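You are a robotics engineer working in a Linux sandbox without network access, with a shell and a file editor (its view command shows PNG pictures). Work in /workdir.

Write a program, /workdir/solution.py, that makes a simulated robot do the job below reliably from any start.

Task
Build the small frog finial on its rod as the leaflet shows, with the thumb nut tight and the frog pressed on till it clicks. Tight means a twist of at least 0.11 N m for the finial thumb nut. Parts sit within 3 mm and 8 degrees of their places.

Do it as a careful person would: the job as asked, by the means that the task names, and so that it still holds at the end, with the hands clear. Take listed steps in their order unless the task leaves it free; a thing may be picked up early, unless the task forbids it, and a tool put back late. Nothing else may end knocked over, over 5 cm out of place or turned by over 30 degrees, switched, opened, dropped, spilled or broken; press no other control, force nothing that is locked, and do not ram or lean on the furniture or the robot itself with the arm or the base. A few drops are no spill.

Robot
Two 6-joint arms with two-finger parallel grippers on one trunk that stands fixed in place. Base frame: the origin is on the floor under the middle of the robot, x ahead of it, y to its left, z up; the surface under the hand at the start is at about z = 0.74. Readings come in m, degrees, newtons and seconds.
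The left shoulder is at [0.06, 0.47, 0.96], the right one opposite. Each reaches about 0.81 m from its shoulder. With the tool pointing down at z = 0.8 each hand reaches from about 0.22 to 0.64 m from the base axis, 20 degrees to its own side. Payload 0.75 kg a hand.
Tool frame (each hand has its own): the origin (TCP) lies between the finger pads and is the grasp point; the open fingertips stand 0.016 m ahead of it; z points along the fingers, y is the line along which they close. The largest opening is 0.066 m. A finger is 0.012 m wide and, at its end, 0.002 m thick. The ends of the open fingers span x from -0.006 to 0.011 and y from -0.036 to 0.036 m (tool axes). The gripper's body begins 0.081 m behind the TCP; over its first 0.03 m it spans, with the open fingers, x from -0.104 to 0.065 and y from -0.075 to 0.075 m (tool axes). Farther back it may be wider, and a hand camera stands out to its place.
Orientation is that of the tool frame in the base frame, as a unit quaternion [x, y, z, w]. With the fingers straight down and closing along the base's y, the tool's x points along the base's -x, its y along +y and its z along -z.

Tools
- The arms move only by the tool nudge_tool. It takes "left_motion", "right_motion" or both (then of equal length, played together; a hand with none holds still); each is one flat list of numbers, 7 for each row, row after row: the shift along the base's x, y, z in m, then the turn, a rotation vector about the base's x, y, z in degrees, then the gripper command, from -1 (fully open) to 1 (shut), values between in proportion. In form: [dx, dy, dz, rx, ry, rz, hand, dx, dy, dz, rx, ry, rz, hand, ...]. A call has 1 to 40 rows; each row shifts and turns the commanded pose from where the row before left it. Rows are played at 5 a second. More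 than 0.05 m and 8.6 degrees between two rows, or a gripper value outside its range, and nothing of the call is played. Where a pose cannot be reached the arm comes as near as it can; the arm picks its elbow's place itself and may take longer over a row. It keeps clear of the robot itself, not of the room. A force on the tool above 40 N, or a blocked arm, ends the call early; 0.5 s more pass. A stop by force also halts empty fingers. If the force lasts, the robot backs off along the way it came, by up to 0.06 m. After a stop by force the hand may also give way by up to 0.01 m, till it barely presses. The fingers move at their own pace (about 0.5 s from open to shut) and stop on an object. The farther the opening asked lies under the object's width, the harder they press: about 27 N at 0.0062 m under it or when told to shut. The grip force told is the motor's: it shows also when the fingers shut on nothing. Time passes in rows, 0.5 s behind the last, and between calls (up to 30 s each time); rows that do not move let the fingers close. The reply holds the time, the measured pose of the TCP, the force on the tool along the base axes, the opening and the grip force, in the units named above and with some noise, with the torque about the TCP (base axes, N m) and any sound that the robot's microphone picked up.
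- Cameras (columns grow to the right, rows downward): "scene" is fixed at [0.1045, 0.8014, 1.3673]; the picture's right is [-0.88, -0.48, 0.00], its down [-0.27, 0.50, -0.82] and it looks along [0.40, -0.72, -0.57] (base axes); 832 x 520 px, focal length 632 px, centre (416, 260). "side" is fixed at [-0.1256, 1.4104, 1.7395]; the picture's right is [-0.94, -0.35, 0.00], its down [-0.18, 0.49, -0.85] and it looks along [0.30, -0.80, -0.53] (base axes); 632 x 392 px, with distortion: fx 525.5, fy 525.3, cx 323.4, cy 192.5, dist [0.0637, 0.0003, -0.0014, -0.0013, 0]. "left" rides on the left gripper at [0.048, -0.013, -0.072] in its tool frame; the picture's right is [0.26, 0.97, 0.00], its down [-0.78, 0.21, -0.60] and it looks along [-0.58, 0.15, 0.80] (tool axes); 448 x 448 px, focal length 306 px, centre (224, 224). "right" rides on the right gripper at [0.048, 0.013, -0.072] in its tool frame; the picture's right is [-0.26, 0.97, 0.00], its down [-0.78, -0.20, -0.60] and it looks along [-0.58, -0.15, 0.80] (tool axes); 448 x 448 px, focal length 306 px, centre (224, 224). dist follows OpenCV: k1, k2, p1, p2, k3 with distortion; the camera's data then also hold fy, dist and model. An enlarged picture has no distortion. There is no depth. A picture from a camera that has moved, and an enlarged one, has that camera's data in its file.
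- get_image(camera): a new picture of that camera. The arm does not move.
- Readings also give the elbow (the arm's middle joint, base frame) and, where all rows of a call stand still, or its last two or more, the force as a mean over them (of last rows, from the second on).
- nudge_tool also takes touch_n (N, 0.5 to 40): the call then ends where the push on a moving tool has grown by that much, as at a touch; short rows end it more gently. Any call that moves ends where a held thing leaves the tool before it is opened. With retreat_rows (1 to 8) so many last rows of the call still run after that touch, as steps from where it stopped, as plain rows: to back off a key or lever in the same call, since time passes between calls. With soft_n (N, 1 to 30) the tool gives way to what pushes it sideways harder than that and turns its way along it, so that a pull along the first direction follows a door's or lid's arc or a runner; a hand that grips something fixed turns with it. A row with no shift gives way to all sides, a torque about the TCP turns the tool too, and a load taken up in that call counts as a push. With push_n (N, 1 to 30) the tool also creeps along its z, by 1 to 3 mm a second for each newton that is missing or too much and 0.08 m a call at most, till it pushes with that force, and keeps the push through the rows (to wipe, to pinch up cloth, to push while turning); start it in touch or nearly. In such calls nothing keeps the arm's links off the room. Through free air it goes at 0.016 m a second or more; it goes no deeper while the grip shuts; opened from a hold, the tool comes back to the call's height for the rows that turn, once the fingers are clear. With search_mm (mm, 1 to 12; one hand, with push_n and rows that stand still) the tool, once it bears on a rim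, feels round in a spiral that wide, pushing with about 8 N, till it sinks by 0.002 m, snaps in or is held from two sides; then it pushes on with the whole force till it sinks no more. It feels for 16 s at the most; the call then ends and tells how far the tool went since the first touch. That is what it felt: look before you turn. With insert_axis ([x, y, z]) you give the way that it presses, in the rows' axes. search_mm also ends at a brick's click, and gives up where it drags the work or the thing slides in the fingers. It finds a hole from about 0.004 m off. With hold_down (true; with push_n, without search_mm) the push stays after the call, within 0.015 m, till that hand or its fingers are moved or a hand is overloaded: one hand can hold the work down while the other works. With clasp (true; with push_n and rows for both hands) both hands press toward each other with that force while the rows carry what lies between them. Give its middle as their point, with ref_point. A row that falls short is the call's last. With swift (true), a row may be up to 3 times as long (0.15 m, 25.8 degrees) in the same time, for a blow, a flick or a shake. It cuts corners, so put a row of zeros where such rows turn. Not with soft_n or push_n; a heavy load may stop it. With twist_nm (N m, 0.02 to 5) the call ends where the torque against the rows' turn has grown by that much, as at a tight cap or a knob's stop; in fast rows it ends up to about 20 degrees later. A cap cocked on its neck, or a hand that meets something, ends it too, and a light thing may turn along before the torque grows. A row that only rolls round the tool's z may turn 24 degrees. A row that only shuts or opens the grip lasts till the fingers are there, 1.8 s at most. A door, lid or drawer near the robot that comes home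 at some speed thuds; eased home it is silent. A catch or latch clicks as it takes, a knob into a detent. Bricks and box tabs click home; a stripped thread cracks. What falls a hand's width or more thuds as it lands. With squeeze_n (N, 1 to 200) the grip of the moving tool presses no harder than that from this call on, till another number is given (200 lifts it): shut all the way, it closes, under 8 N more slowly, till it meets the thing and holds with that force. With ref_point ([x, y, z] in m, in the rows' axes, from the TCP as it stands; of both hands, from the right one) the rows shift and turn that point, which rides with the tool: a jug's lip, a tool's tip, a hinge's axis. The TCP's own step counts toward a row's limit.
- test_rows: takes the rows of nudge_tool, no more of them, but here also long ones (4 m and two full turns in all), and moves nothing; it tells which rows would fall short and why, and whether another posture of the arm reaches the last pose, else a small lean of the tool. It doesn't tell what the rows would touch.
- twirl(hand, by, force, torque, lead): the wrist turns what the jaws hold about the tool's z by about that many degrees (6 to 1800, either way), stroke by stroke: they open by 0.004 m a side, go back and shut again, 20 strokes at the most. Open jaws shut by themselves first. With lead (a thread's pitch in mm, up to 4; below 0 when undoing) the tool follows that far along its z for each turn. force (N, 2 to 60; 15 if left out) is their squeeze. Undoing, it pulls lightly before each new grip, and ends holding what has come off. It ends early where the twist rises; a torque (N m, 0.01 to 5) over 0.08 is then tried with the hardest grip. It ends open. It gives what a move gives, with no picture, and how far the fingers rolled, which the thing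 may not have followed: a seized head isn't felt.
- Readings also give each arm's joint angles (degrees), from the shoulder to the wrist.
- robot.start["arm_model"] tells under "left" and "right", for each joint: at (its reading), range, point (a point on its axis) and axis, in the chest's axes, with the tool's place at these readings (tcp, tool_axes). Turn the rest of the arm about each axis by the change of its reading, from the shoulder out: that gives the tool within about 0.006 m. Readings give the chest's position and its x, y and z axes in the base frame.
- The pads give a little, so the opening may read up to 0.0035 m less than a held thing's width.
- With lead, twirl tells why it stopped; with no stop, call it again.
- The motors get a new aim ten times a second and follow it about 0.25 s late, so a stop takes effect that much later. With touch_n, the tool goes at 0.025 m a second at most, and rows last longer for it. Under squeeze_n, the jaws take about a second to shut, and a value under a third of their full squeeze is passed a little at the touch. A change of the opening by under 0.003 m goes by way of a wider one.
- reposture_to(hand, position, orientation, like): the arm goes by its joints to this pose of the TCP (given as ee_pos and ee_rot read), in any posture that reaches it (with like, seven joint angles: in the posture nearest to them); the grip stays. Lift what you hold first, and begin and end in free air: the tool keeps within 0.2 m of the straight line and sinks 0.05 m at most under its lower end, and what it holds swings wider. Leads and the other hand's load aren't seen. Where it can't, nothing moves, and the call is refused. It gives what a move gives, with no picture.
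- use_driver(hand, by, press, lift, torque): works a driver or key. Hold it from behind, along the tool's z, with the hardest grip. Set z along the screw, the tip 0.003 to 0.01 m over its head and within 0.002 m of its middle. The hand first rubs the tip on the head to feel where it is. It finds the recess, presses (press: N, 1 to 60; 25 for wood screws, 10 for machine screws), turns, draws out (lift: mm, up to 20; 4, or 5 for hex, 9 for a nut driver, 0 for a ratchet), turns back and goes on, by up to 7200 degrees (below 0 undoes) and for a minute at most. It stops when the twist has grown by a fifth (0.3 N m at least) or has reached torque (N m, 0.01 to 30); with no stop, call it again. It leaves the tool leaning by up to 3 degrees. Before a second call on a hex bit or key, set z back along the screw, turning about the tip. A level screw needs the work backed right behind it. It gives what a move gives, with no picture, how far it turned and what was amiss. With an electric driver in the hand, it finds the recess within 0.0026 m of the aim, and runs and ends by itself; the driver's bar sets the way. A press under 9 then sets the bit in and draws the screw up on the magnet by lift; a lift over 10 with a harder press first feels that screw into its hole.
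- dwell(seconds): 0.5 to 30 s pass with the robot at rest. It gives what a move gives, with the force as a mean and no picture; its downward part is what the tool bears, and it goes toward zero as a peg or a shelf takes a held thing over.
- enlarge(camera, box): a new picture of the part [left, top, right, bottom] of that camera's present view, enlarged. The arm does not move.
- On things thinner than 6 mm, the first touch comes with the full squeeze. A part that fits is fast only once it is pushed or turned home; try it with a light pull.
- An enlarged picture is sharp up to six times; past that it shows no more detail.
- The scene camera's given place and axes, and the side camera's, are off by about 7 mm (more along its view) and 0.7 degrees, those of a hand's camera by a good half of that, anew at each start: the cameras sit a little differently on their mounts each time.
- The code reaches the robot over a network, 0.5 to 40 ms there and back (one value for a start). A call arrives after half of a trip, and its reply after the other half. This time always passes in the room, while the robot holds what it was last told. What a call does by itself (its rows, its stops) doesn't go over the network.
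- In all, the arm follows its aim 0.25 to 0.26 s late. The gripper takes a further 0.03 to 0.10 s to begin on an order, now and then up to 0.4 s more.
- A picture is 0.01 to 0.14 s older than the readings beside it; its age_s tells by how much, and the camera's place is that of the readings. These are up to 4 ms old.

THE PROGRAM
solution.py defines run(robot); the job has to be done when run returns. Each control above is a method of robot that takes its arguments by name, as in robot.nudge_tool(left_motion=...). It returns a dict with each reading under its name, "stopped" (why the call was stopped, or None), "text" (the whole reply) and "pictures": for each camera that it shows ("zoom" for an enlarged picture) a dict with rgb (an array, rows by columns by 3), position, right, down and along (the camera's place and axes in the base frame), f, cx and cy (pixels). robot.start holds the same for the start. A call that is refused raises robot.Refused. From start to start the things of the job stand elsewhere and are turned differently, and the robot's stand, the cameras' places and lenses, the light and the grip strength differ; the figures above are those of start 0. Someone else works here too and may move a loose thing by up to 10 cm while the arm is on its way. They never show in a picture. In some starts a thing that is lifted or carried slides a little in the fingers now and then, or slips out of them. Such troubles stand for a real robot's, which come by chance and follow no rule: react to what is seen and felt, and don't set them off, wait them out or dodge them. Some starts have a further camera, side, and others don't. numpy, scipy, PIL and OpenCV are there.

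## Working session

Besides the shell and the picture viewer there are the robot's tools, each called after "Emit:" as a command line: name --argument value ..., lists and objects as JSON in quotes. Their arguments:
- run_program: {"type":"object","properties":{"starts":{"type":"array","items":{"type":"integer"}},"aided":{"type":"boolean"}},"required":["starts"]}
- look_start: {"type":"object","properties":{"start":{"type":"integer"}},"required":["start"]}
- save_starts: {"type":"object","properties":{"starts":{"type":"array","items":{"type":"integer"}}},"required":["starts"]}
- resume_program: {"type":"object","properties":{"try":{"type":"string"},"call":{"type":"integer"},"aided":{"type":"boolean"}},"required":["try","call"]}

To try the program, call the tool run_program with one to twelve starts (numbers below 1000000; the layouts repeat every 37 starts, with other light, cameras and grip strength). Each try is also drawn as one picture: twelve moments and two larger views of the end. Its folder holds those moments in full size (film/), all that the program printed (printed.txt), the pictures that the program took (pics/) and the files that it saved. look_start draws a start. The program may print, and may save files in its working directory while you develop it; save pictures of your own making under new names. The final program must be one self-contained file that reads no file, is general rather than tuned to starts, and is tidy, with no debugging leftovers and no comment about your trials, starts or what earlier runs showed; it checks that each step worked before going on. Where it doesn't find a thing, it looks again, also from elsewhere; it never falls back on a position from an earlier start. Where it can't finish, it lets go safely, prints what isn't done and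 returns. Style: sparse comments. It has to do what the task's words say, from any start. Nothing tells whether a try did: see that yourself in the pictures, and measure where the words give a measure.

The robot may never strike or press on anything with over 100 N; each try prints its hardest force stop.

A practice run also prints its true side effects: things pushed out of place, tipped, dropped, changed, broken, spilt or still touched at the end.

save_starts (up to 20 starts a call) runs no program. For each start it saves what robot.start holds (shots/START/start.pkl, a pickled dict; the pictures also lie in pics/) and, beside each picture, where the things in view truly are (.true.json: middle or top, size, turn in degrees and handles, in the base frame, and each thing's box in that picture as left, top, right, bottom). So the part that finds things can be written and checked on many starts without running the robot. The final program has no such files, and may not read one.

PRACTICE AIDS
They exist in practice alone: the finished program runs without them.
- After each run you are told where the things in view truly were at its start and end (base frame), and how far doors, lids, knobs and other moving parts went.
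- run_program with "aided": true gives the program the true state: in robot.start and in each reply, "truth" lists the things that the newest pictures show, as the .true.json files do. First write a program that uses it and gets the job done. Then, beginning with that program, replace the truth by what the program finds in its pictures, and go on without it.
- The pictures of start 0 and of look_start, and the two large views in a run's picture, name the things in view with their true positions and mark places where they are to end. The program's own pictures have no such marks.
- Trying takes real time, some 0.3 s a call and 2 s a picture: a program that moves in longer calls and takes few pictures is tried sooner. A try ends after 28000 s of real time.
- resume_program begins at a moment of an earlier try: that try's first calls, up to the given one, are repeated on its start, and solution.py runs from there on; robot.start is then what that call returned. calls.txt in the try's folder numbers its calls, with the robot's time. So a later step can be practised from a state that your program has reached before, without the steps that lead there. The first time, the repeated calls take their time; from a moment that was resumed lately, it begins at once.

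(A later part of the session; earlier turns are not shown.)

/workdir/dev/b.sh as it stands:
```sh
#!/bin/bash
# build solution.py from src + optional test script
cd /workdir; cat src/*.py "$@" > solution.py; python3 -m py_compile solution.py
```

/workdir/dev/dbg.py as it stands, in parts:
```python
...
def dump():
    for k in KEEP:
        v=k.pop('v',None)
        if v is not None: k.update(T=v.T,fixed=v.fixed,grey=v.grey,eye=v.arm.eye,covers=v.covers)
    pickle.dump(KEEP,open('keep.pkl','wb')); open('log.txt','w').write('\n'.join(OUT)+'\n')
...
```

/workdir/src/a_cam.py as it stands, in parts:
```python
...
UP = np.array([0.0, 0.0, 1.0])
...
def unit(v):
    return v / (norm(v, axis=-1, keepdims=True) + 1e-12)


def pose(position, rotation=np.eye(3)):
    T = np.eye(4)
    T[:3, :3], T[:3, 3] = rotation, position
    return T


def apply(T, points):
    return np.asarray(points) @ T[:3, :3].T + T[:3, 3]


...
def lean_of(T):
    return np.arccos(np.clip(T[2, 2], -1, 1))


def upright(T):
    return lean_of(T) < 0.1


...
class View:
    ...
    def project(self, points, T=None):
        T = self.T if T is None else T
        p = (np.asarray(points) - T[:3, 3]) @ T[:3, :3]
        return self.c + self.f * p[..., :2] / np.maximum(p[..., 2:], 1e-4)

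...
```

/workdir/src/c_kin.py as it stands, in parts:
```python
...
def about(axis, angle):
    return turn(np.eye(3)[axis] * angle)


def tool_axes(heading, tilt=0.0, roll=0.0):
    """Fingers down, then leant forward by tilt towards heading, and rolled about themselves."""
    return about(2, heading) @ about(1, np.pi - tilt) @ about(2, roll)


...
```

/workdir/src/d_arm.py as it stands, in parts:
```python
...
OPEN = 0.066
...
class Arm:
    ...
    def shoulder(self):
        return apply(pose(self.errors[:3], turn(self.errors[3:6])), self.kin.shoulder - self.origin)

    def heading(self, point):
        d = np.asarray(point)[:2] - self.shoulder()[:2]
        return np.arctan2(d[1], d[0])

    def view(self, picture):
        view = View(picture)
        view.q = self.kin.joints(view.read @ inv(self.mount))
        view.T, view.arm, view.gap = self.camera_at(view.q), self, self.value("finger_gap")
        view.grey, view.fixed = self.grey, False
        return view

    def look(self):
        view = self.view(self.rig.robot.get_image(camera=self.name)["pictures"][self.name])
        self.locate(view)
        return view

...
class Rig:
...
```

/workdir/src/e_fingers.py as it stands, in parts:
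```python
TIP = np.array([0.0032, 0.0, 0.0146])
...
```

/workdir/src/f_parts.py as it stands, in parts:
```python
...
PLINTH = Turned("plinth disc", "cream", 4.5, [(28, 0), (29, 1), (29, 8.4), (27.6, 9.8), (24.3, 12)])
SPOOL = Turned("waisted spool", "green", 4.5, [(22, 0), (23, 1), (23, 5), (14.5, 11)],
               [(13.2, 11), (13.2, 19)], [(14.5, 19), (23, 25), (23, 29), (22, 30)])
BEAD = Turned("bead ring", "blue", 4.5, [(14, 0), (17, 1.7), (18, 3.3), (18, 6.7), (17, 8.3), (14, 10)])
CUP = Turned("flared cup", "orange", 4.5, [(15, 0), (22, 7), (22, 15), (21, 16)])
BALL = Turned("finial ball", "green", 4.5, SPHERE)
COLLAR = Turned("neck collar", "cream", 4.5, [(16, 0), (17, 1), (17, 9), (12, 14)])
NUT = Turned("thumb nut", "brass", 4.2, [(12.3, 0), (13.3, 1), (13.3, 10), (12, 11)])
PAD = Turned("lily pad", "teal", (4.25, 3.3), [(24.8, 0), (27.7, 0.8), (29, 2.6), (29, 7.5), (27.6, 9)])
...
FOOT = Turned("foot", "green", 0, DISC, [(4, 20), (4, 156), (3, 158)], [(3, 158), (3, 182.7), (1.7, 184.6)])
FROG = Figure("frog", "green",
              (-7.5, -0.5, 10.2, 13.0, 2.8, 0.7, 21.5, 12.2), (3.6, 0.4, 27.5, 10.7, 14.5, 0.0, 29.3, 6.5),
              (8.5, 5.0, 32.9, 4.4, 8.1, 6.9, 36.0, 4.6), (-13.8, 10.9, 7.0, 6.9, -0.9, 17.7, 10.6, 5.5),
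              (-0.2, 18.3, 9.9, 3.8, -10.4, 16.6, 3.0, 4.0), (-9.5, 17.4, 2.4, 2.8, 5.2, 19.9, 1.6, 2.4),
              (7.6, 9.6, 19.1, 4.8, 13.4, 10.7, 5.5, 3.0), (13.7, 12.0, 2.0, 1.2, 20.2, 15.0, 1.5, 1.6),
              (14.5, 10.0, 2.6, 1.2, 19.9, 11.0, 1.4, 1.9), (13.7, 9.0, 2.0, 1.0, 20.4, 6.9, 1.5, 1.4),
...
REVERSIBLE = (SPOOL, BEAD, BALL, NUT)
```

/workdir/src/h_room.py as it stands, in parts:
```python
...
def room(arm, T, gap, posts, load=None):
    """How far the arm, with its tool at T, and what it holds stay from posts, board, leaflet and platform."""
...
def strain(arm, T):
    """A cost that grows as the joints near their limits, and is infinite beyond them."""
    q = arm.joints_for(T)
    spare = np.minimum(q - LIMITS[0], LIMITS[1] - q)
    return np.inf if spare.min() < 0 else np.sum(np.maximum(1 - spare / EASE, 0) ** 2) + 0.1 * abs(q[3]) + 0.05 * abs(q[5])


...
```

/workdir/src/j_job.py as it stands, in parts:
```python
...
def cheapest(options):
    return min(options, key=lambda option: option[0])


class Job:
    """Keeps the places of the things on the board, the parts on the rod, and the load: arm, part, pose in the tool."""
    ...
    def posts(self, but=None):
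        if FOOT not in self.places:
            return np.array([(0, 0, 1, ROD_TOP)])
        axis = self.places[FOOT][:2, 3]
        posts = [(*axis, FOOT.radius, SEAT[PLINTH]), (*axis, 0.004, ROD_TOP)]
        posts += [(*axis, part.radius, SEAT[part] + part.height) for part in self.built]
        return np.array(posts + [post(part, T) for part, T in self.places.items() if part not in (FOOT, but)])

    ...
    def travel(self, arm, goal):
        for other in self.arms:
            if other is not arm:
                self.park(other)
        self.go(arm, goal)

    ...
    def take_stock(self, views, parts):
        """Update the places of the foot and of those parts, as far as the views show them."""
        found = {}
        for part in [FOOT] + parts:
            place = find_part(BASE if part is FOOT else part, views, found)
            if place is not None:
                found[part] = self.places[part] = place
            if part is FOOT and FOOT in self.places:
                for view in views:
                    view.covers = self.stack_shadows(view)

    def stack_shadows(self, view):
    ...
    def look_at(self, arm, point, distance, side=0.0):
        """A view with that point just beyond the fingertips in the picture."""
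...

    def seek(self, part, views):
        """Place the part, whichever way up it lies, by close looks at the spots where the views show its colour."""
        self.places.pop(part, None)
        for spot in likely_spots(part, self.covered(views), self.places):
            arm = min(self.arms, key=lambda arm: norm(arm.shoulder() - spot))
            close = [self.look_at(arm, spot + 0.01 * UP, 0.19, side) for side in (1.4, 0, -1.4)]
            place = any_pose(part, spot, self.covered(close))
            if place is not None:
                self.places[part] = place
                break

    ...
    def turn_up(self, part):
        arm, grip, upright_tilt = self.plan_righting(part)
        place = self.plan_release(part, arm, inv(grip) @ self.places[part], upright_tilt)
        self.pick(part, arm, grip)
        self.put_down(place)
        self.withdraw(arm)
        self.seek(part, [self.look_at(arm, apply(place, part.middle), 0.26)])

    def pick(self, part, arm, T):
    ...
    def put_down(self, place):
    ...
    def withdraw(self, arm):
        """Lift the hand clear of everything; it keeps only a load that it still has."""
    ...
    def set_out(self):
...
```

```bash
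cd /workdir && cat src/e_fingers.py src/f_parts.py src/g_fit.py src/h_room.py
```

```text
TIP = np.array([0.0032, 0.0, 0.0146])


def finger_corners(gap, side, back):
    """Section of a finger, so far behind its tip: inner near, inner far, outer far, outer near corner."""
    near, far = 0.005 + 0.186 * back, -0.005 - 0.361 * back
    inner, outer = gap / 2 - 0.0002 + 0.1 * back, gap / 2 + 0.0016 + 0.466 * back
    return TIP + [[x, side * y, -back] for x, y in ((near, inner), (far, inner), (far, outer), (near, outer))]


def calibrate_fingers(arm, views):
    """Place the hand's camera against its open fingers, which stay dark while the ground behind them changes."""
    view = views[0]
    image = cv2.GaussianBlur(np.mean([v.rgb.mean(2) for v in views], 0), (0, 0), 0.6)
    starts, ends, middles = [], [], []
    for side in (1, -1):
        tip, back = finger_corners(view.gap, side, 0), finger_corners(view.gap, side, 0.03)
        for a, b, n in ((tip[0], tip[1], 12), (tip[1], back[1], 24), (tip[3], back[3], 24)):
            t = np.linspace(0.1, 0.9, n)[:, None]
            starts += [a + t * (b - a)]
            ends += [a + (t + 0.01) * (b - a)]
            middles += [np.tile((tip.mean(0) + back.mean(0)) / 2, (n, 1))]
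    starts, ends, middles = map(np.vstack, (starts, ends, middles))
    first = pose(arm.mount[:3, 3], turn(arm.errors[15:]) @ arm.mount[:3, :3])
    uv = view.project(starts, first)
    normal = unit(view.project(ends, first) - uv) @ [[0, 1], [-1, 0]]
    normal *= np.sign(((uv - view.project(middles, first)) * normal).sum(1))[:, None]
    shifts = np.mgrid[-11:12, -11:12, -11:12].reshape(3, -1).T * 0.001
    uv = view.project(starts[::3] - shifts[:, None], first)
    contrast = np.log(sample(image, uv + 3 * normal[::3]) + 8) - np.log(sample(image, uv - 3 * normal[::3]) + 8)
    x = np.r_[shifts[np.minimum(contrast, 0.7).mean(1).argmax()], 0, 0, 0]
    for reach in (5, 3, 2):
        uv, steps = view.project(starts, moved(first, x)), np.arange(-reach, reach + 0.01, 0.1)
        at = uv[:, None] + steps[:, None] * normal[:, None]
        slope = sample(image, at + 0.7 * normal[:, None]) - sample(image, at - 0.7 * normal[:, None])
        edge = uv + steps[slope.argmax(1), None] * normal
        fit = least_squares(lambda x: np.r_[((view.project(starts, moved(first, x)) - edge) * normal).sum(1), x[3:] / 0.005],
                            x, loss="soft_l1", f_scale=0.3, x_scale=[0.001] * 3 + [0.01] * 3)
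        x = fit.x
    if np.percentile(np.abs(fit.fun), 80) > 0.8:
        return False
    arm.eye = moved(first, x)
    return True


ANGLES = np.linspace(0, 2 * np.pi, 72, endpoint=False)


def ring(radius, z):
    return np.c_[radius * np.cos(ANGLES), radius * np.sin(ANGLES), np.full(len(ANGLES), z)]


def within(polygon, uv):
    """How far the points lie inside a convex polygon (below zero: outside)."""
    edge = unit(np.roll(polygon, -1, 0) - polygon)
    depth = edge[:, 0] * (uv[:, None, 1] - polygon[:, 1]) - edge[:, 1] * (uv[:, None, 0] - polygon[:, 0])
    return depth.min(1)


def hull(uv):
    return cv2.convexHull(uv.astype(np.float32), returnPoints=False)[:, 0]


def finger_polygons(view):
    if not hasattr(view, "fingers"):
        view.fingers = []
        for side in (1, -1):
            uv = view.project(np.vstack([finger_corners(view.gap, side, b) for b in (0, 0.06)]), view.arm.eye)
            view.fingers.append(uv[hull(uv)])
    return view.fingers


def in_sight(view, uv, margin=2.0):
    seen = view.inside(uv, margin + 1)
    for polygon in finger_polygons(view) + view.covers:
        seen &= within(polygon, uv) < -margin * view.f / 306
    return seen


def shadow(shape, T, view):
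    uv = view.project(apply(T, shape.cloud))
    return uv[hull(uv)]


class Turned:
    """A turned part, in mm: its bore's radius at bottom and top, and convex pieces as lists of (radius, height)."""

    def __init__(self, name, colour, bore, *pieces):
        self.name, self.colour, self.bore = name, colour, np.broadcast_to(bore, 2) / 1000
        pieces = [np.array(piece) / 1000 for piece in pieces]
        self.radius, self.height = np.vstack(pieces).max(0)
        self.pieces = [np.vstack([ring(*rz) for rz in piece]) for piece in pieces]
        self.cloud, self.middle = np.vstack(self.pieces), self.height / 2 * UP

    def outline(self, T, view, count=100):
        """Points on the silhouette, in the part's frame, and their outward normals in the picture."""
        polygons, found = [], []
        for piece in self.pieces:
            uv = view.project(apply(T, piece))
            corners = hull(uv)
            polygons.append(uv[corners])
            corners = np.r_[corners, corners[0]]
            way = np.r_[0, np.cumsum(norm(np.diff(uv[corners], axis=0), axis=1))]
            at = (np.arange(count) + 0.5) / count * way[-1]
            points = np.array([np.interp(at, way, piece[corners, k]) for k in range(3)]).T
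            uv = view.project(apply(T, points))
            found.append((points, unit(np.roll(uv, -1, 0) - np.roll(uv, 1, 0)) @ [[0, -1], [1, 0]], uv))
        for k, (points, normals, uv) in enumerate(found):
            free = np.all([within(p, uv) < 0 for j, p in enumerate(polygons) if j != k] + [np.ones(count, bool)], 0)
            found[k] = points[free], normals[free]
        return tuple(np.vstack(column) for column in zip(*found))

    def mouth(self, T, view):
        """Points round the end of the bore that faces the camera, if one does."""
        camera = apply(inv(T), view.T[:3, 3])
        radius, end = (self.bore[1], self.height) if camera[2] > 0 else (self.bore[0], 0)
        return ring(radius, end)[::2] if radius and abs(unit(camera - end * UP)[2]) > 0.3 else np.zeros((0, 3))

    def rim(self, T, view):
        points = self.mouth(T, view)
        uv = view.project(apply(T, points))
        return points, unit(np.roll(uv, -1, 0) - np.roll(uv, 1, 0)) @ [[0, -1], [1, 0]]

    def edges(self, T, view):
        return tuple(np.vstack(column) for column in zip(self.outline(T, view), self.rim(T, view)))


class Figure:
    """A mirror-symmetric figure of rounded limbs, each from one ball (x, y, z, radius in mm) to another."""

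    def __init__(self, name, colour, *limbs):
        self.name, self.colour = name, colour
        half = np.vstack([np.linspace(limb[:4], limb[4:], 7) for limb in limbs]) / 1000
        balls = np.vstack([half, half * [1, -1, 1, 1]])
        self.centres, self.radii = balls[:, :3], balls[:, 3]
        spokes = unit(np.array(list(itertools.product((-1, 0, 1), repeat=3))))
        shells = np.maximum(self.centres[:, None] + self.radii[:, None, None] * spokes, [-1, -1, 0])
        self.pieces = list(shells.reshape(-1, 7, 27, 3)[:, ::6].reshape(-1, 54, 3))
        self.cloud, self.middle = np.vstack(self.pieces), np.average(self.centres, 0, self.radii ** 2)
        self.radius, self.height = norm(self.cloud[:, :2], axis=1).max(), self.cloud[:, 2].max()

    def mouth(self, T, view):
        return np.zeros((0, 3))

    def edges(self, T, view):
        camera = apply(inv(T), view.T[:3, 3])
        sight = unit(self.centres - camera)
        u = unit(np.cross(sight, [0.3, 0.5, 0.1]))
        out = u[:, None] * np.cos(ANGLES[::3, None]) + np.cross(sight, u)[:, None] * np.sin(ANGLES[::3, None])
        points = (self.centres[:, None] + self.radii[:, None, None] * out).reshape(-1, 3)
        gap = norm(self.centres - camera, axis=1) ** 2 - (unit(points - camera) @ (self.centres - camera).T) ** 2
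        free = np.all(gap > (self.radii - 0.00005) ** 2, 1) & (points[:, 2] > 0)
        points, out = points[free], out.reshape(-1, 3)[free]
        uv = view.project(apply(T, points))
        kept = np.unique(np.round(uv * norm(camera) / view.f / 0.0016), axis=0, return_index=True)[1]
        return points[kept], unit(view.project(apply(T, points + 0.0002 * out)) - uv)[kept]


SPHERE = [(np.sqrt(28 ** 2 - (z - 25) ** 2), z) for z in 25 + 28 * np.sin(np.linspace(-1.104, 1.104, 17))]
PLINTH = Turned("plinth disc", "cream", 4.5, [(28, 0), (29, 1), (29, 8.4), (27.6, 9.8), (24.3, 12)])
SPOOL = Turned("waisted spool", "green", 4.5, [(22, 0), (23, 1), (23, 5), (14.5, 11)],
               [(13.2, 11), (13.2, 19)], [(14.5, 19), (23, 25), (23, 29), (22, 30)])
BEAD = Turned("bead ring", "blue", 4.5, [(14, 0), (17, 1.7), (18, 3.3), (18, 6.7), (17, 8.3), (14, 10)])
CUP = Turned("flared cup", "orange", 4.5, [(15, 0), (22, 7), (22, 15), (21, 16)])
BALL = Turned("finial ball", "green", 4.5, SPHERE)
COLLAR = Turned("neck collar", "cream", 4.5, [(16, 0), (17, 1), (17, 9), (12, 14)])
NUT = Turned("thumb nut", "brass", 4.2, [(12.3, 0), (13.3, 1), (13.3, 10), (12, 11)])
PAD = Turned("lily pad", "teal", (4.25, 3.3), [(24.8, 0), (27.7, 0.8), (29, 2.6), (29, 7.5), (27.6, 9)])
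DISC = [(53, 0), (54.8, 1.8), (54.8, 11), (52.6, 12.7)]
BASE = Turned("foot", "green", 0, DISC)
FOOT = Turned("foot", "green", 0, DISC, [(4, 20), (4, 156), (3, 158)], [(3, 158), (3, 182.7), (1.7, 184.6)])
FROG = Figure("frog", "green",
              (-7.5, -0.5, 10.2, 13.0, 2.8, 0.7, 21.5, 12.2), (3.6, 0.4, 27.5, 10.7, 14.5, 0.0, 29.3, 6.5),
              (8.5, 5.0, 32.9, 4.4, 8.1, 6.9, 36.0, 4.6), (-13.8, 10.9, 7.0, 6.9, -0.9, 17.7, 10.6, 5.5),
              (-0.2, 18.3, 9.9, 3.8, -10.4, 16.6, 3.0, 4.0), (-9.5, 17.4, 2.4, 2.8, 5.2, 19.9, 1.6, 2.4),
              (7.6, 9.6, 19.1, 4.8, 13.4, 10.7, 5.5, 3.0), (13.7, 12.0, 2.0, 1.2, 20.2, 15.0, 1.5, 1.6),
              (14.5, 10.0, 2.6, 1.2, 19.9, 11.0, 1.4, 1.9), (13.7, 9.0, 2.0, 1.0, 20.4, 6.9, 1.5, 1.4),
              (-9.8, 0.0, 7.7, 10.0, -12.5, 9.2, 8.0, 7.8), (4.9, 0.4, 17.2, 9.3, 5.7, 6.1, 19.2, 7.7))
REVERSIBLE = (SPOOL, BEAD, BALL, NUT)


CONTRAST = np.array([[0.35, 0.35, 0.35], [1, -1, 0], [0, -1, 1]], np.float32).T


def contour(shape, T, view):
    points, normals = shape.edges(T, view)
    seen = in_sight(view, view.project(apply(T, points)))
    return points[seen], normals[seen]


def search_shape(shape, T, views, span):
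    """The shift of T within span, along each axis, that lays the shape's contour best on edges."""
    step = 1.6 * min(norm(v.T[:3, 3] - T[:3, 3]) / v.f for v in views)
    axes = [np.linspace(-s, s, 2 * int(min(s / step, 30 if span[2] == 0 else 10)) + 1) for s in span]
    shifts = np.array(np.meshgrid(*[a - a.mean() for a in axes])).reshape(3, -1).T
    score = -0.5 * np.sum(np.square(shifts / (np.array(span) + 1e-9)), 1)
    for view in views:
        points, normals = contour(shape, T, view)
        if len(points):
            uv = view.project(apply(T, points[::2]) + shifts[:, None])
            across, along = (norm(sample(view.soft, uv + d) - sample(view.soft, uv - d), axis=2)
                             for d in (1.5 * normals[::2], 1.5 * normals[::2] @ [[0, 1], [-1, 0]]))
            score += ((across - along) / (across + along + 0.12)).sum(1)
    return pose(T[:3, 3] + shifts[score.argmax()], T[:3, :3])


def nearest_edges(view, uv, normals, reach):
    """Offset along each normal to the likeliest edge, and that edge's clearness from 0 to 1."""
    steps = np.arange(-reach - 1, reach + 1.1, 0.25)
    profile = sample(view.rgb, uv[:, None] + steps[:, None] * normals[:, None])
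    slope = norm((profile[:, 6:] - profile[:, :-6]) @ CONTRAST, axis=2) / (profile.mean((1, 2))[:, None] + 15)
    slope = cv2.GaussianBlur(slope, (7, 1), 1.5)
    low, peak, high, steps = slope[:, :-2], slope[:, 1:-1], slope[:, 2:], steps[4:-4]
    clear = np.where((peak > low) & (peak >= high), peak ** 2 / (peak ** 2 + 0.07 ** 2), 0)
    best = np.arange(len(uv)), np.argmax(clear * peak ** 0.3 * np.exp(-np.square(steps / reach)), 1)
    fine = 0.125 * (high - low)[best] / np.maximum((2 * peak - low - high)[best], 1e-6)
    return steps[best[1]] + np.clip(fine, -0.25, 0.25), clear[best]


def fit_shape(shape, T, views, spread, span=None):
    """Pose of the shape by its edges, moved from T as far as spread allows; and the share of edges met."""
    first, spread = T, np.maximum(spread, 1e-7)
    if span is not None:
        T = search_shape(shape, T, views, span)
    for reach in (4, 3, 3, 2, 2, 2):
        rows = []
        for view in views:
            points, normals = contour(shape, T, view)
            if len(points):
                uv = view.project(apply(T, points))
                J = [((view.project(apply(moved(T, e), points)) - uv) * normals).sum(1) / 1e-5 for e in np.eye(6) * 1e-5]
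                rows.append(np.column_stack([*J, *nearest_edges(view, uv, normals, reach)]))
        if sum(map(len, rows)) < 20:
            return T, 0.0
        rows = np.vstack(rows)
        J, offset, clear = rows[:, :6] * spread, rows[:, 6], rows[:, 7]
        gone, x = difference(T, first) / spread, np.zeros(6)
        for _ in range(4):
            w = clear / (1 + np.square((offset - J @ x) / (0.3 * reach))) ** 2
            x = np.linalg.solve(J.T @ (J * w[:, None]) + np.eye(6), J.T @ (w * offset) - gone)
        T = moved(T, x * spread)
    return T, float(np.mean(clear * np.exp(-np.square(offset - J @ x))))


def block(*spans):
    axes = [np.linspace(a, b, int((b - a) / 0.015) + 2) for a, b in spans]
    return np.array(np.meshgrid(*axes)).reshape(3, -1).T


PALM = np.vstack([block((-0.03, 0.03), (-0.075, 0.075), (-0.11, -0.081)),
                  block((-0.112, -0.03), (-0.024, 0.024), (-0.125, -0.092)),
                  block((0.03, 0.07), (-0.035, 0.035), (-0.1, -0.067))])
LINK_RADIUS = 0.038
PLATFORM_EDGE = np.array([0.1, 0.0, -0.135])  # from the shoulder
EASE = np.array([0.2, 0.2, 0.44, 0.2, 0.2, 0.2])


def ground(points):
    return np.where(np.all(np.abs(points[..., :2]) < BOARD_HALF, -1), BOARD_Z, TABLE_Z)


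def headroom(points):
    return np.min(points[:, 2] - ground(points))


def post(part, T):
    """The upright cylinder round the part: x, y, radius, top."""
    points, middle = apply(T, part.cloud), apply(T, part.middle)[:2]
    return np.r_[middle, norm(points[:, :2] - middle, axis=1).max(), points[:, 2].max()]


def apart(points, posts):
    """Least distance of the points from upright cylinders given as x, y, radius, top."""
    side = norm(points[:, None, :2] - posts[:, :2], axis=2) - posts[:, 2]
    return np.hypot(np.maximum(side, 0), np.maximum(points[:, None, 2] - posts[:, 3], 0)).min()


def room(arm, T, gap, posts, load=None):
    """How far the arm, with its tool at T, and what it holds stay from posts, board, leaflet and platform."""
    fingers = [finger_corners(gap, side, back) for side in (1, -1) for back in np.arange(0, 0.09, 0.012)]
    fingers = apply(T, np.vstack(fingers + ([] if load is None else [load])))
    palm, wrist = apply(T, PALM), apply(T, [0, 0, -HAND])
    q = arm.joints_for(T)
    elbow = arm.shoulder() + UPPER * (about(2, q[0]) @ about(1, q[1] + KINK))[:, 2]
    links = np.vstack([np.linspace(apply(T, [0, 0, -0.13]), wrist, 5), np.linspace(wrist, elbow, 16)])
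    leaflet = np.min(0.2 + 0.5 * (palm[:, 2] - BOARD_Z) - palm[:, 0])
    hand, arm_links = (np.min((points - arm.shoulder() - PLATFORM_EDGE)[:, ::2].max(1)) for points in (palm, links))
    return min(apart(fingers, posts), apart(palm, posts) - 0.005, min(apart(links, posts), arm_links) - LINK_RADIUS,
               palm[:, 2].min() - BOARD_Z, leaflet, hand)


def strain(arm, T):
    """A cost that grows as the joints near their limits, and is infinite beyond them."""
    q = arm.joints_for(T)
    spare = np.minimum(q - LIMITS[0], LIMITS[1] - q)
    return np.inf if spare.min() < 0 else np.sum(np.maximum(1 - spare / EASE, 0) ** 2) + 0.1 * abs(q[3]) + 0.05 * abs(q[5])


def overhead(arm, T, height):
    """T at that height or more, drawn towards the shoulder and eased until it is in reach."""
    T = raised(T, max(height - T[2, 3], 0))
    back = unit((arm.shoulder() - T[:3, 3]) * [1, 1, 0])
    for _ in range(30):
        if arm.joints_for(T)[2] > LIMITS[0, 2] + 0.1:
            break
        T = pose(T[:3, 3] + 0.01 * back, T[:3, :3])
    return arm.tool(np.clip(arm.joints_for(T), *LIMITS))


def route(arm, goal, posts, load=None):
    """Poses to pass on a free way to the goal."""
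    start, gap = arm.tool(), arm.value("finger_gap")
    need = min(0.025, *(room(arm, T, gap, posts, load) - 0.004 for T in (start, goal)))
    best = -1, None
    for height in (0.0, 0.88, 1.0, 1.04):
        a, b = overhead(arm, start, height), overhead(arm, goal, height)
        heading = arm.heading((a[:3, 3] + b[:3, 3]) / 2)
        home = pose(np.r_[(arm.shoulder() + about(2, heading) @ [0.38, 0, 0])[:2], max(height, 0.9)], tool_axes(heading))
        for via in ([a], [b], [a, b], [a, home, b]):
            stops = [start] + [T for T in via if min(norm(T - start), norm(T - goal)) > 0.001] + [goal]
            path = [q for T0, T1 in zip(stops, stops[1:]) for q in arm.path(T0, T1, 0.15)[1:]]
            if np.all((np.array(path) > LIMITS[0] - 0.1) & (np.array(path) < LIMITS[1] + 0.03)):
                free = min(room(arm, arm.tool(q), gap, posts, load) for q in path)
                if free >= need:
                    return stops[1:]
                best = max(best, (free, stops[1:]), key=lambda option: option[0])
    if best[0] < 0.5 * need:
        raise Trouble(f"no free way was found for the {arm.name} arm")
    return best[1]
```

```bash
cd /workdir && cat src/i_find.py; cat dev/dbg.py; cat tmp/t22.py
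```

```text
def centre_board(arm, views):
    """The grid repeats, so shift the arm's frame by whole cells until the board's grey fills its outline."""
    views = [view for view in views if view.fixed]
    if not views:
        return
    x, y = np.mgrid[-0.32:0.321:0.01, -0.545:0.546:0.01]
    points = np.c_[x.ravel(), y.ravel(), np.full(x.size, BOARD_Z)]
    votes, looks = np.zeros(x.size), np.zeros(x.size)
    for view in views:
        uv = view.project(points)
        seen = in_sight(view, uv, 8) & (norm(points - view.T[:3, 3], axis=1) < 0.6)
        off = norm(tint(sample(view.logs, uv) - view.grey), axis=1)
        votes += seen * np.clip((0.13 - off) / 0.05, -1, 1)
        looks += seen
    shifts = CELL * np.array(list(itertools.product(range(-3, 4), range(-4, 5))))
    scores = [np.sum((votes / np.maximum(looks, 1))[np.all(np.abs(points[:, :2] - s) < BOARD_HALF, 1)]) for s in shifts]
    shift = shifts[np.argmax(scores)]
    arm.errors = arm.errors - np.r_[shift, np.zeros(16)]
    for view in views:
        view.T = pose(view.T[:3, 3] - np.r_[shift, 0], view.T[:3, :3])


HUES = {"green": (-0.32, -0.65), "blue": (-0.19, 0.59), "brass": (0.29, -0.71), "orange": (0.21, -0.73), "teal": (-0.68, -0.04)}
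SPOT_GRID = np.mgrid[-0.2:0.193:0.004, -0.6:0.601:0.004].T
SPOTS = np.dstack([SPOT_GRID, ground(SPOT_GRID)]).reshape(-1, 3)


def likeness(view, colour):
    """For each pixel, from 0 to 1, how well it has that colour when set against the board's grey."""
    logs = cv2.GaussianBlur(view.logs, (0, 0), 1.0) - view.grey
    hue, light = logs[..., [0, 2]] - logs[..., [1]], logs.mean(2)
    if colour == "cream":
        return np.clip(light / 0.3, 0, 1) * np.clip((0.25 - norm(hue - [0.05, -0.05], axis=2)) / 0.1, 0, 1)
    along = hue @ unit(np.array(HUES[colour]))
    askew = np.arccos(np.clip(along / (norm(hue, axis=2) + 1e-6), -1, 1))
    palest = 0.38 if colour in ("brass", "orange") else 0.2  # the table's wood has nearly their hue
    return np.clip((along - palest) / 0.2, 0, 1) * np.clip((0.55 - askew) / 0.25, 0, 1)


def colour_scores(part, views):
    """For each spot, how well the part's colour fills its body there and ends at its sides."""
    level = 0.7 * part.height
    body = ring(part.radius * (0.3 if part is FROG else 0.7), level)[::9]
    total, looks = np.zeros(len(SPOTS)), np.zeros(len(SPOTS))
    for view in views:
        like = likeness(view, part.colour).astype(np.float32)
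        seen = sees(view, SPOTS + level * UP)
        spots = SPOTS[seen]
        aside = unit(np.cross(spots - view.T[:3, 3], UP))[:, None] * [[1], [-1]] * (part.radius + 0.005) + level * UP
        if seen.any():
            inner, outer = (sample(like, view.project(spots[:, None] + points)).mean(1) for points in (body, aside))
            total[seen] += inner - 0.7 * outer
            looks[seen] += 1
    return cv2.GaussianBlur((total / (looks + 0.3)).reshape(SPOT_GRID.shape[:2]), (0, 0), part.radius / 0.016).ravel()


def sees(view, points):
    ahead = (points - view.T[:3, 3]) @ view.T[:3, 2]
    return (ahead > 0.05) & (norm(points - view.T[:3, 3], axis=1) < 0.55) & in_sight(view, view.project(points), 6)


def try_spot(part, spot, views):
    """The part's pose near that spot and the share of its edges met, in the views that show it best."""
    rim = spot + ring(part.radius, 0.01)[::6]
    views = sorted((view for view in views if sees(view, rim).mean() > 0.55),
                   key=lambda view: norm(view.T[:3, 3] - spot) / sees(view, rim).mean() ** 2)[:3]
    if not views:
        return pose(spot), 0.0
    spread = [0.01, 0.01, 0, 0, 0, 0.3 * (part is FROG)]
    yaws = ANGLES[::3] if part is FROG else [0]
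    fits = [fit_shape(part, pose(spot, about(2, yaw)), views[:2], spread, [0.016, 0.016, 0]) for yaw in yaws]
    T = fit_shape(part, max(fits, key=lambda fit: fit[1])[0], views, spread)[0]
    fits = sorted((fit_shape(part, T, [view], np.multiply(spread, 0.2)) for view in views), key=lambda fit: -fit[1])
    return fits[0][0], float(np.mean([share for _, share in fits[:2]]))


def likely_spots(part, views, others):
    """Up to five spots, the best first, that have the part's colour and lie away from the others' places."""
    scores, spots = colour_scores(part, views), []
    for other, T in others.items():
        scores[norm(SPOTS - T[:3, 3], axis=1) < 0.7 * (part.radius + other.radius)] = 0
    while len(spots) < 5 and scores.max() > 0.17:
        spots.append(SPOTS[scores.argmax()])
        scores[norm(SPOTS - spots[-1], axis=1) < part.radius + 0.012] = 0
    return spots


def find_part(part, views, others):
    """Where these views show the part standing upright; or None."""
    views, best = [view for view in views if view.fixed], (None, 0.5 if part is BASE else 0.6)
    for spot in likely_spots(part, views, others):
        if best[1] < 0.64:
            best = max(best, try_spot(part, spot, views), key=lambda fit: fit[1])
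    return best[0]


def resting(part, middle, R):
    """The pose of the part, turned by R, that rests on the ground with its middle over that spot."""
    T = pose([*middle[:2], BOARD_Z], R) @ pose(-part.middle)
    return raised(T, -headroom(apply(T, part.cloud)))


def colour_map(part, view):
    """For each pixel, 1 on the part's colour, -1 off it, and 0 where other things are known to be."""
    weights = np.float32(2 * likeness(view, part.colour) - 1)
    for polygon in finger_polygons(view) + view.covers:
        cv2.fillConvexPoly(weights, np.int32(np.clip(polygon, -5000, 5000)), 0)
    return weights


def overlap(part, T, view, weights):
    """How well the part's silhouette lies on its colour, and the bore's mouth on a dark spot."""
    mask = np.zeros(weights.shape, np.uint8)
    for piece in part.pieces:
        uv = view.project(apply(T, piece))
        cv2.fillConvexPoly(mask, np.int32(16 * uv[hull(uv)] - 8), 1, shift=4)
    area = 3 * np.square(part.radius * view.f / norm(view.T[:3, 3] - apply(T, part.middle)))
    score = cv2.mean(weights, mask)[0] * cv2.countNonZero(mask) / area
    uv = view.project(apply(T, part.mouth(T, view)))
    if len(uv):
        inner, outer = (np.sort(sample(view.soft, uv.mean(0) + k * (uv - uv.mean(0)))[:, 0])[8] for k in (0.6, 2))
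        score += 0.4 * (min(outer - inner, 0.5) - 0.1)
    return score


def ways_to_lie(part):
    """Orientations to try; the frog's begin with those in which it rests on level ground."""
    if part is FROG:
        ways = [(82, 0), (144, 0), (104, 66), (104, -66), (128, 156), (128, -156), (128, 180)]
        ways += itertools.product((30, 65, 100, 135), range(20, 360, 40))
    else:
        ways = [(lean, 0) for lean in range(20, 161, 10)]
    return [np.eye(3), about(1, np.pi)] + [about(2, yaw) @ about(1, lean) @ about(2, spin) for lean, spin in np.radians(ways)
                                           for yaw in ANGLES[::4 if part is FROG else 2]]


def any_pose(part, spot, views):
    """How the part lies near that spot, whichever way up; or None."""
    maps = [colour_map(part, view) for view in views]

    def score(T):
        return np.mean([overlap(part, T, view, weights) for view, weights in zip(views, maps)])

    def climb(middle, R):
        def at(x):
            return resting(part, middle[:2] + 0.005 * x[:2], turn(0.2 * x[2:]) @ R)

        start = {"initial_simplex": np.eye(6, 5) - 0.2, "maxfev": 110}
        return at(minimize(lambda x: -score(at(x)), np.zeros(5), method="Nelder-Mead", options=start).x)

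    for count in (4, 12):
        turns = sorted(ways_to_lie(part), key=lambda R: -score(resting(part, spot, R)))[:count]
        poses = [climb(spot, R) for R in turns]
        spot = apply(max(poses, key=score), part.middle)
    poses += [resting(part, spot, R) for R in turns]
    fits = [fit_shape(part, T, views, [0.003, 0.003, 0.001, 0.1, 0.1, 0.1], [0.003, 0.003, 0.002]) for T in poses]
    fits = [fit for fit in fits if 0.12 < lean_of(fit[0]) < np.pi - 0.12]
    flat = [try_spot(part, resting(part, spot, np.eye(3))[:3, 3], views)[0], resting(part, spot, about(1, np.pi))]
    fits += [fit_shape(part, T, views, [0.003, 0.003, 0, 0, 0, 0.1], [0.004, 0.004, 0]) for T in flat]
    T, share = max(fits, key=lambda fit: fit[1] + score(fit[0]) + 0.06 * upright(fit[0]))
    DEBUG[:] = [(np.degrees(lean_of(T)), np.degrees(np.arctan2(T[1, 2], T[0, 2])), share, score(T)) for T, share in fits]
    if share < 0.42 or score(T) < 0.15:
        return None
    return T @ pose(part.height * UP, about(1, np.pi)) if part in REVERSIBLE and T[2, 2] < 0 else T


DEBUG = []


import pickle, sys, time, base64, traceback
np.set_printoptions(suppress=True,linewidth=200,precision=1)
KEEP=[]; OUT=[]; RIG=[None]; NCALL=[0]; JOB=[None]
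def log(*a): OUT.append(f"{NCALL[0]:4d} {RIG[0].state['time'] if RIG[0] else 0:7.1f} "+' '.join(str(round(float(x),3)) if isinstance(x,(float,np.floating)) else str(x) for x in a))
def keep(v):
    if not hasattr(v,'idx'):
        v.idx=len(KEEP); KEEP.append(dict(jpg=cv2.imencode('.jpg',v.rgb.astype(np.uint8),[1,96])[1],f=v.f,c=v.c,gap=v.gap,arm=v.arm.name,mount=v.arm.mount,fits=[],call=NCALL[0],v=v))
    return v.idx
def dump():
    for k in KEEP:
        v=k.pop('v',None)
        if v is not None: k.update(T=v.T,fixed=v.fixed,grey=v.grey,eye=v.arm.eye,covers=v.covers)
    pickle.dump(KEEP,open('keep.pkl','wb')); open('log.txt','w').write('\n'.join(OUT)+'\n')
def slim():
    for k in KEEP[:-30]:
        v=k.pop('v',None)
        if v is not None: k.update(T=v.T,fixed=v.fixed,grey=v.grey,eye=v.arm.eye,covers=v.covers)
_call=Rig.call
def call2(self,control,**k):
    RIG[0]=self; NCALL[0]+=1; r=_call(self,control,**k)
    extra=[l for l in r['text'].split('\n') if l.strip() and not l.startswith(('left_','right_','chest','time','left joints','right joints'))]
    if control!='get_image' and (extra or r['stopped']): log('   REPLY',control,r['stopped'],extra)
    return r
Rig.call=call2
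_look=Arm.look
def look2(self):
    v=_look(self); keep(v); slim()
    if not v.fixed: log('   nofix',v.idx)
    return v
Arm.look=look2
_fit=fit_shape
def fit_shape(shape,T,views,spread,span=None):
    R,share=_fit(shape,T,views,spread,span); who=sys._getframe(1).f_code.co_name
    if who not in('try_spot','any_pose','<listcomp>','<genexpr>'):
        i=keep(views[0]); KEEP[i]['fits'].append((shape.name,R)); d=difference(R,T)
        log('   fit',who,shape.name,f'[{i}]',round(share,2),d[:3]*1e3,np.degrees(d[3:]),'gap',round(views[0].gap*1e3,1))
    return R,share
_try=try_spot
def try_spot(part,spot,views):
    r=_try(part,spot,views); log('   option',part.name,round(r[1],2),r[0][:2,3]*1e3,round(np.degrees(yaw_of(r[0])))); return r
_any=any_pose
def any_pose(part,spot,views):
    T=_any(part,spot,views); log('   any_pose',part.name,spot*1e3,[keep(v) for v in views],None if T is None else (T[:3,3]*1e3,round(np.degrees(lean_of(T)))),[tuple(round(float(x),2) for x in d) for d in sorted(DEBUG,key=lambda d:-d[2]-d[3])[:4]])
    if T is not None:
        for v in views: KEEP[v.idx]['fits'].append((part.name,T))
    return T
def show(x):
    if isinstance(x,(Turned,Figure,Arm)): return x.name
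    if isinstance(x,np.ndarray): return str(x[:3,3]*1e3) if x.shape==(4,4) else '' if x.ndim>1 else str(x)
    if isinstance(x,(float,np.floating)): return str(round(float(x),4))
    if isinstance(x,tuple): return '('+' '.join(map(show,x))+')'
    return '' if isinstance(x,(list,View)) else str(x)
def traced(name,ck=False):
    f=getattr(Job,name)
    def g(self,*a):
        JOB[0]=self
        if ck: ckpt(self,name+'_'+'_'.join(show(x).split()[-1] for x in a[:1] if not isinstance(x,Arm)))
        log(name,*map(show,a))
        try: r=f(self,*a)
        except Trouble as e: log('TROUBLE in',name,e); raise
        if r is not None and show(r): log('  ->',name,show(r))
        return r
    setattr(Job,name,g)
for n in 'seek turn_up seen_on_rod plan_righting plan_release pick put_down plan_relay thread press slide_down let_go rise_on_rod run_down tighten recover withdraw take_stock leave hover'.split(): traced(n)
traced('mount',True)
_twist=Arm.twist
def twist2(self):
    t=_twist(self); log('   twist',t,'F',np.array(self.value('wrist_force')),'gap',self.value('finger_gap')*1e3); return t
Arm.twist=twist2
_glide=Arm.glide
def glide2(self,T,speed=0.15,learn=1.0):
    r=_glide(self,T,speed,learn)
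    if not learn: log('   push miss',(self.tool()-T)[:3,3]*1e3,'F',np.array(self.value('wrist_force')))
    return r
Arm.glide=glide2
PN={p.name:p for p in ORDER+[FOOT]}
def ckpt(J,name):
    A={n:{k:v for k,v in a.__dict__.items() if k not in('rig','kin')}|{'sh':a.kin.shoulder} for n,a in J.rig.arms.items()}
    d=dict(arms=A,places={p.name:T for p,T in J.places.items()},built=[p.name for p in J.built],to_do=[p.name for p in J.to_do],n=NCALL[0],state={k:v for k,v in J.rig.state.items() if k!='pictures'},left_at=J.left_at)
    pickle.dump(d,open(name+'.pkl','wb'))
def restore(robot,d):
    J=Job.__new__(Job); J.rig=rig=Rig.__new__(Rig); rig.robot=robot; rig.state=d['state']|dict(robot.start); rig.arms={}; rig.clicks=0; J.load=J.picked_from=None; J.left_at=d['left_at']; NCALL[0]=d['n']; RIG[0]=rig
    for n,x in d['arms'].items():
        a=Arm.__new__(Arm); a.__dict__.update(x); a.rig=rig; a.kin=Kinematics(x['sh']); rig.arms[n]=a
    J.arms=list(rig.arms.values()); J.places={PN[k]:T for k,T in d['places'].items()}; J.built=[PN[k] for k in d['built']]; J.to_do=[PN[k] for k in d['to_do']]
    return J
_run=run
def run(robot):
    t=time.time()
    try:
        if 'CK' in globals():
            global Job
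            J=restore(robot,CK); J.set_out=lambda:None; J0=Job
            class Job(J0):
                def __new__(c,*a): return J
        _run(robot)
    except Exception: traceback.print_exc(file=sys.stdout)
    finally:
        dump(); print('calls',NCALL[0],'time',RIG[0].state['time'],'cpu',round(time.process_time()),'real',round(time.time()-t))
TRUE={'plinth disc':PLINTH,'waisted spool':SPOOL,'bead ring':BEAD,'flared cup':CUP,'finial ball':BALL,'neck collar':COLLAR,'finial thumb nut':NUT,'lily pad':PAD,'weighted finial foot':FOOT,'little frog':FROG}
TR={}; NM={v:k for k,v in TRUE.items()}
_c3=Rig.call
def c3(self,control,**k):
    r=_c3(self,control,**k)
    for t in r.get('truth') or []: TR[t['name']]=t
    return r
Rig.call=c3
_seek=Job.seek
def seek2(self,part,views):
    _seek(self,part,views); T=self.places.get(part)
    print('  seek',part.name,None if T is None else round(np.degrees(lean_of(T))),'true',TR.get(NM[part],{}).get('tilt'))
Job.seek=seek2
_so=Job.set_out
def so2(J):
    _so(J); rng=np.random.default_rng(int(abs(J.places[FROG][1,3])*1e4))
    for P in [FROG,SPOOL,BALL,NUT]+[ORDER[k] for k in rng.choice([0,3,5,7],2,replace=False)]:
        try:
            if not upright(J.places[P]): continue
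            sg=-1 if P is not FROG else rng.choice([-1,1])
            c,arm,tilt,h=cheapest([(lambda r:(r[0]-4*abs(t),a,t,r[1]))(J.gripping(P,J.places[P],a,t,J.headings(J.places[P],a,P is FROG and rng.random()<.5))) for a in J.arms for t in -TILTS[6:15]])
            G=grip_on(P,J.places[P],h,tilt); ut=tilt+(np.pi if P in (PLINTH,CUP,COLLAR,PAD) else rng.uniform(1.3,1.9))
            place=J.plan_release(P,arm,inv(G)@J.places[P],ut); J.pick(P,arm,G); J.put_down(place); J.withdraw(arm)
            J.seek(P,[J.look_at(arm,apply(place,P.middle),.26)])
        except Trouble as e:
            print(P.name,'tumble TROUBLE',e)
            for a in J.arms: J.withdraw(a)
            if J.load: J.put_down(J.picked_from)
    print('--- tumbled'); J.places={}; ckpt(J,'tumbled'); _so(J); print('--- set out')
Job.set_out=so2
def seat2(self,part):
    self.built = ORDER[:ORDER.index(part) + 1]
    if part is NUT: self.screw(self.rise_on_rod(NUT))
    print(part.name,'rise',round(self.rise_on_rod(part)*1e3,1),'true tilt',TR.get(NM[part],{}).get('tilt'))
Job.seat=seat2
```

```bash
cd /workdir && python3 - <<'E'
import re
p='src/j_job.py'; s=open(p).read()
s=s.replace('''    def seek(self, part, views):
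        """Place the part, whichever way up it lies, by close looks at the spots where the views show its colour."""
''','''    def seek(self, part, views, axis=UP):
        """Place the part, whichever way up it lies, by close looks at the spots where the views show its colour."""
''')
s=s.replace('''            if place is not None:
                self.places[part] = place
                break
''','''            if place is not None:
                self.places[part] = place
                if part in REVERSIBLE and place[:3, 2] @ axis < 0:
                    self.places[part] = place @ pose(part.height * UP, about(1, np.pi))
                break
''')
s=s.replace('''        self.seek(part, [self.look_at(arm, apply(place, part.middle), 0.26)])
''','''        self.seek(part, [self.look_at(arm, apply(place, part.middle), 0.26)], place[:3, 2])
''')
open(p,'w').write(s)
E
cat > tmp/t23.py <<'E'
TRUE={'plinth disc':PLINTH,'waisted spool':SPOOL,'bead ring':BEAD,'flared cup':CUP,'finial ball':BALL,'neck collar':COLLAR,'finial thumb nut':NUT,'lily pad':PAD,'weighted finial foot':FOOT,'little frog':FROG}
TR={}; NM={v:k for k,v in TRUE.items()}; ZOOM=[]
_c3=Rig.call
def c3(self,control,**k):
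    r=_c3(self,control,**k)
    for t in r.get('truth') or []: TR[t['name']]=t
    return r
Rig.call=c3
def zooms(J,P):
    T=J.places[P]; top=apply(T,P.middle)+P.height/2*UP
    arm=min(J.arms,key=lambda a:norm(a.shoulder()-top))
    def shoot(v,tag):
        for t in J.rig.robot.get_image(camera=arm.name).get('truth') or []: TR[t['name']]=t
        c=np.round(v.project(top)).astype(int)
        z=arm.view(J.rig.robot.enlarge(camera=arm.name,box=[int(x) for x in (*(c-37),*(c+37))])['pictures']['zoom'])
        ZOOM.append(dict(part=P.name,tag=tag,tilt=TR[NM[P]].get('tilt'),rgb=z.rgb.astype(np.uint8),f=z.f,c=z.c,T=z.T,top=top,vT=v.T,grey=v.grey,truth=TR[NM[P]]))
        pickle.dump(ZOOM,open('zoom.pkl','wb'))
    shoot(J.look_at(arm,top,0.15,0.7),'obl')
    for d,tl in ((0.15,-0.45),(0.135,-0.15)):
        sight=arm.eye[:3,3]+d*unit(TIP-arm.eye[:3,3]); opts=[]
        for tilt,sw in itertools.product(np.arange(-.6,.6,.05),np.arange(-3,3.1,.3)):
            axes=tool_axes(arm.heading(top)+sw,tilt); G=pose(top-axes@sight,axes)
            opts.append((strain(arm,G)+30*max(1-room(arm,G,OPEN,J.posts())/0.02,0)+5*abs(tilt-tl),G))
        J.travel(arm,cheapest(opts)[1]); shoot(arm.look(),f'd{d}')
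    print(P.name,'zoomed; true tilt',TR[NM[P]].get('tilt'),'believed',round(np.degrees(lean_of(T))))
def build2(J):
    J.set_out()
    for P in [NUT,BALL,SPOOL,BEAD]:
        try:
            if not upright(J.places[P]): J.turn_up(P)
            zooms(J,P)
            J.places[P]=J.places[P]@pose(P.height*UP,about(1,np.pi))
            for k in range(3):
                if P in J.places and not upright(J.places[P]):
                    J.turn_up(P); print('  ',P.name,round(np.degrees(lean_of(J.places[P]))) if P in J.places else None,'true',TR[NM[P]].get('tilt'))
            if P in J.places and upright(J.places[P]): zooms(J,P)
        except Trouble as e:
            print(P.name,'TROUBLE',e)
            for a in J.arms: J.withdraw(a)
            if J.load: J.put_down(J.picked_from)
Job.build=build2
E
dev/b.sh dev/dbg.py tmp/t23.py
```

```text
(no output)
```

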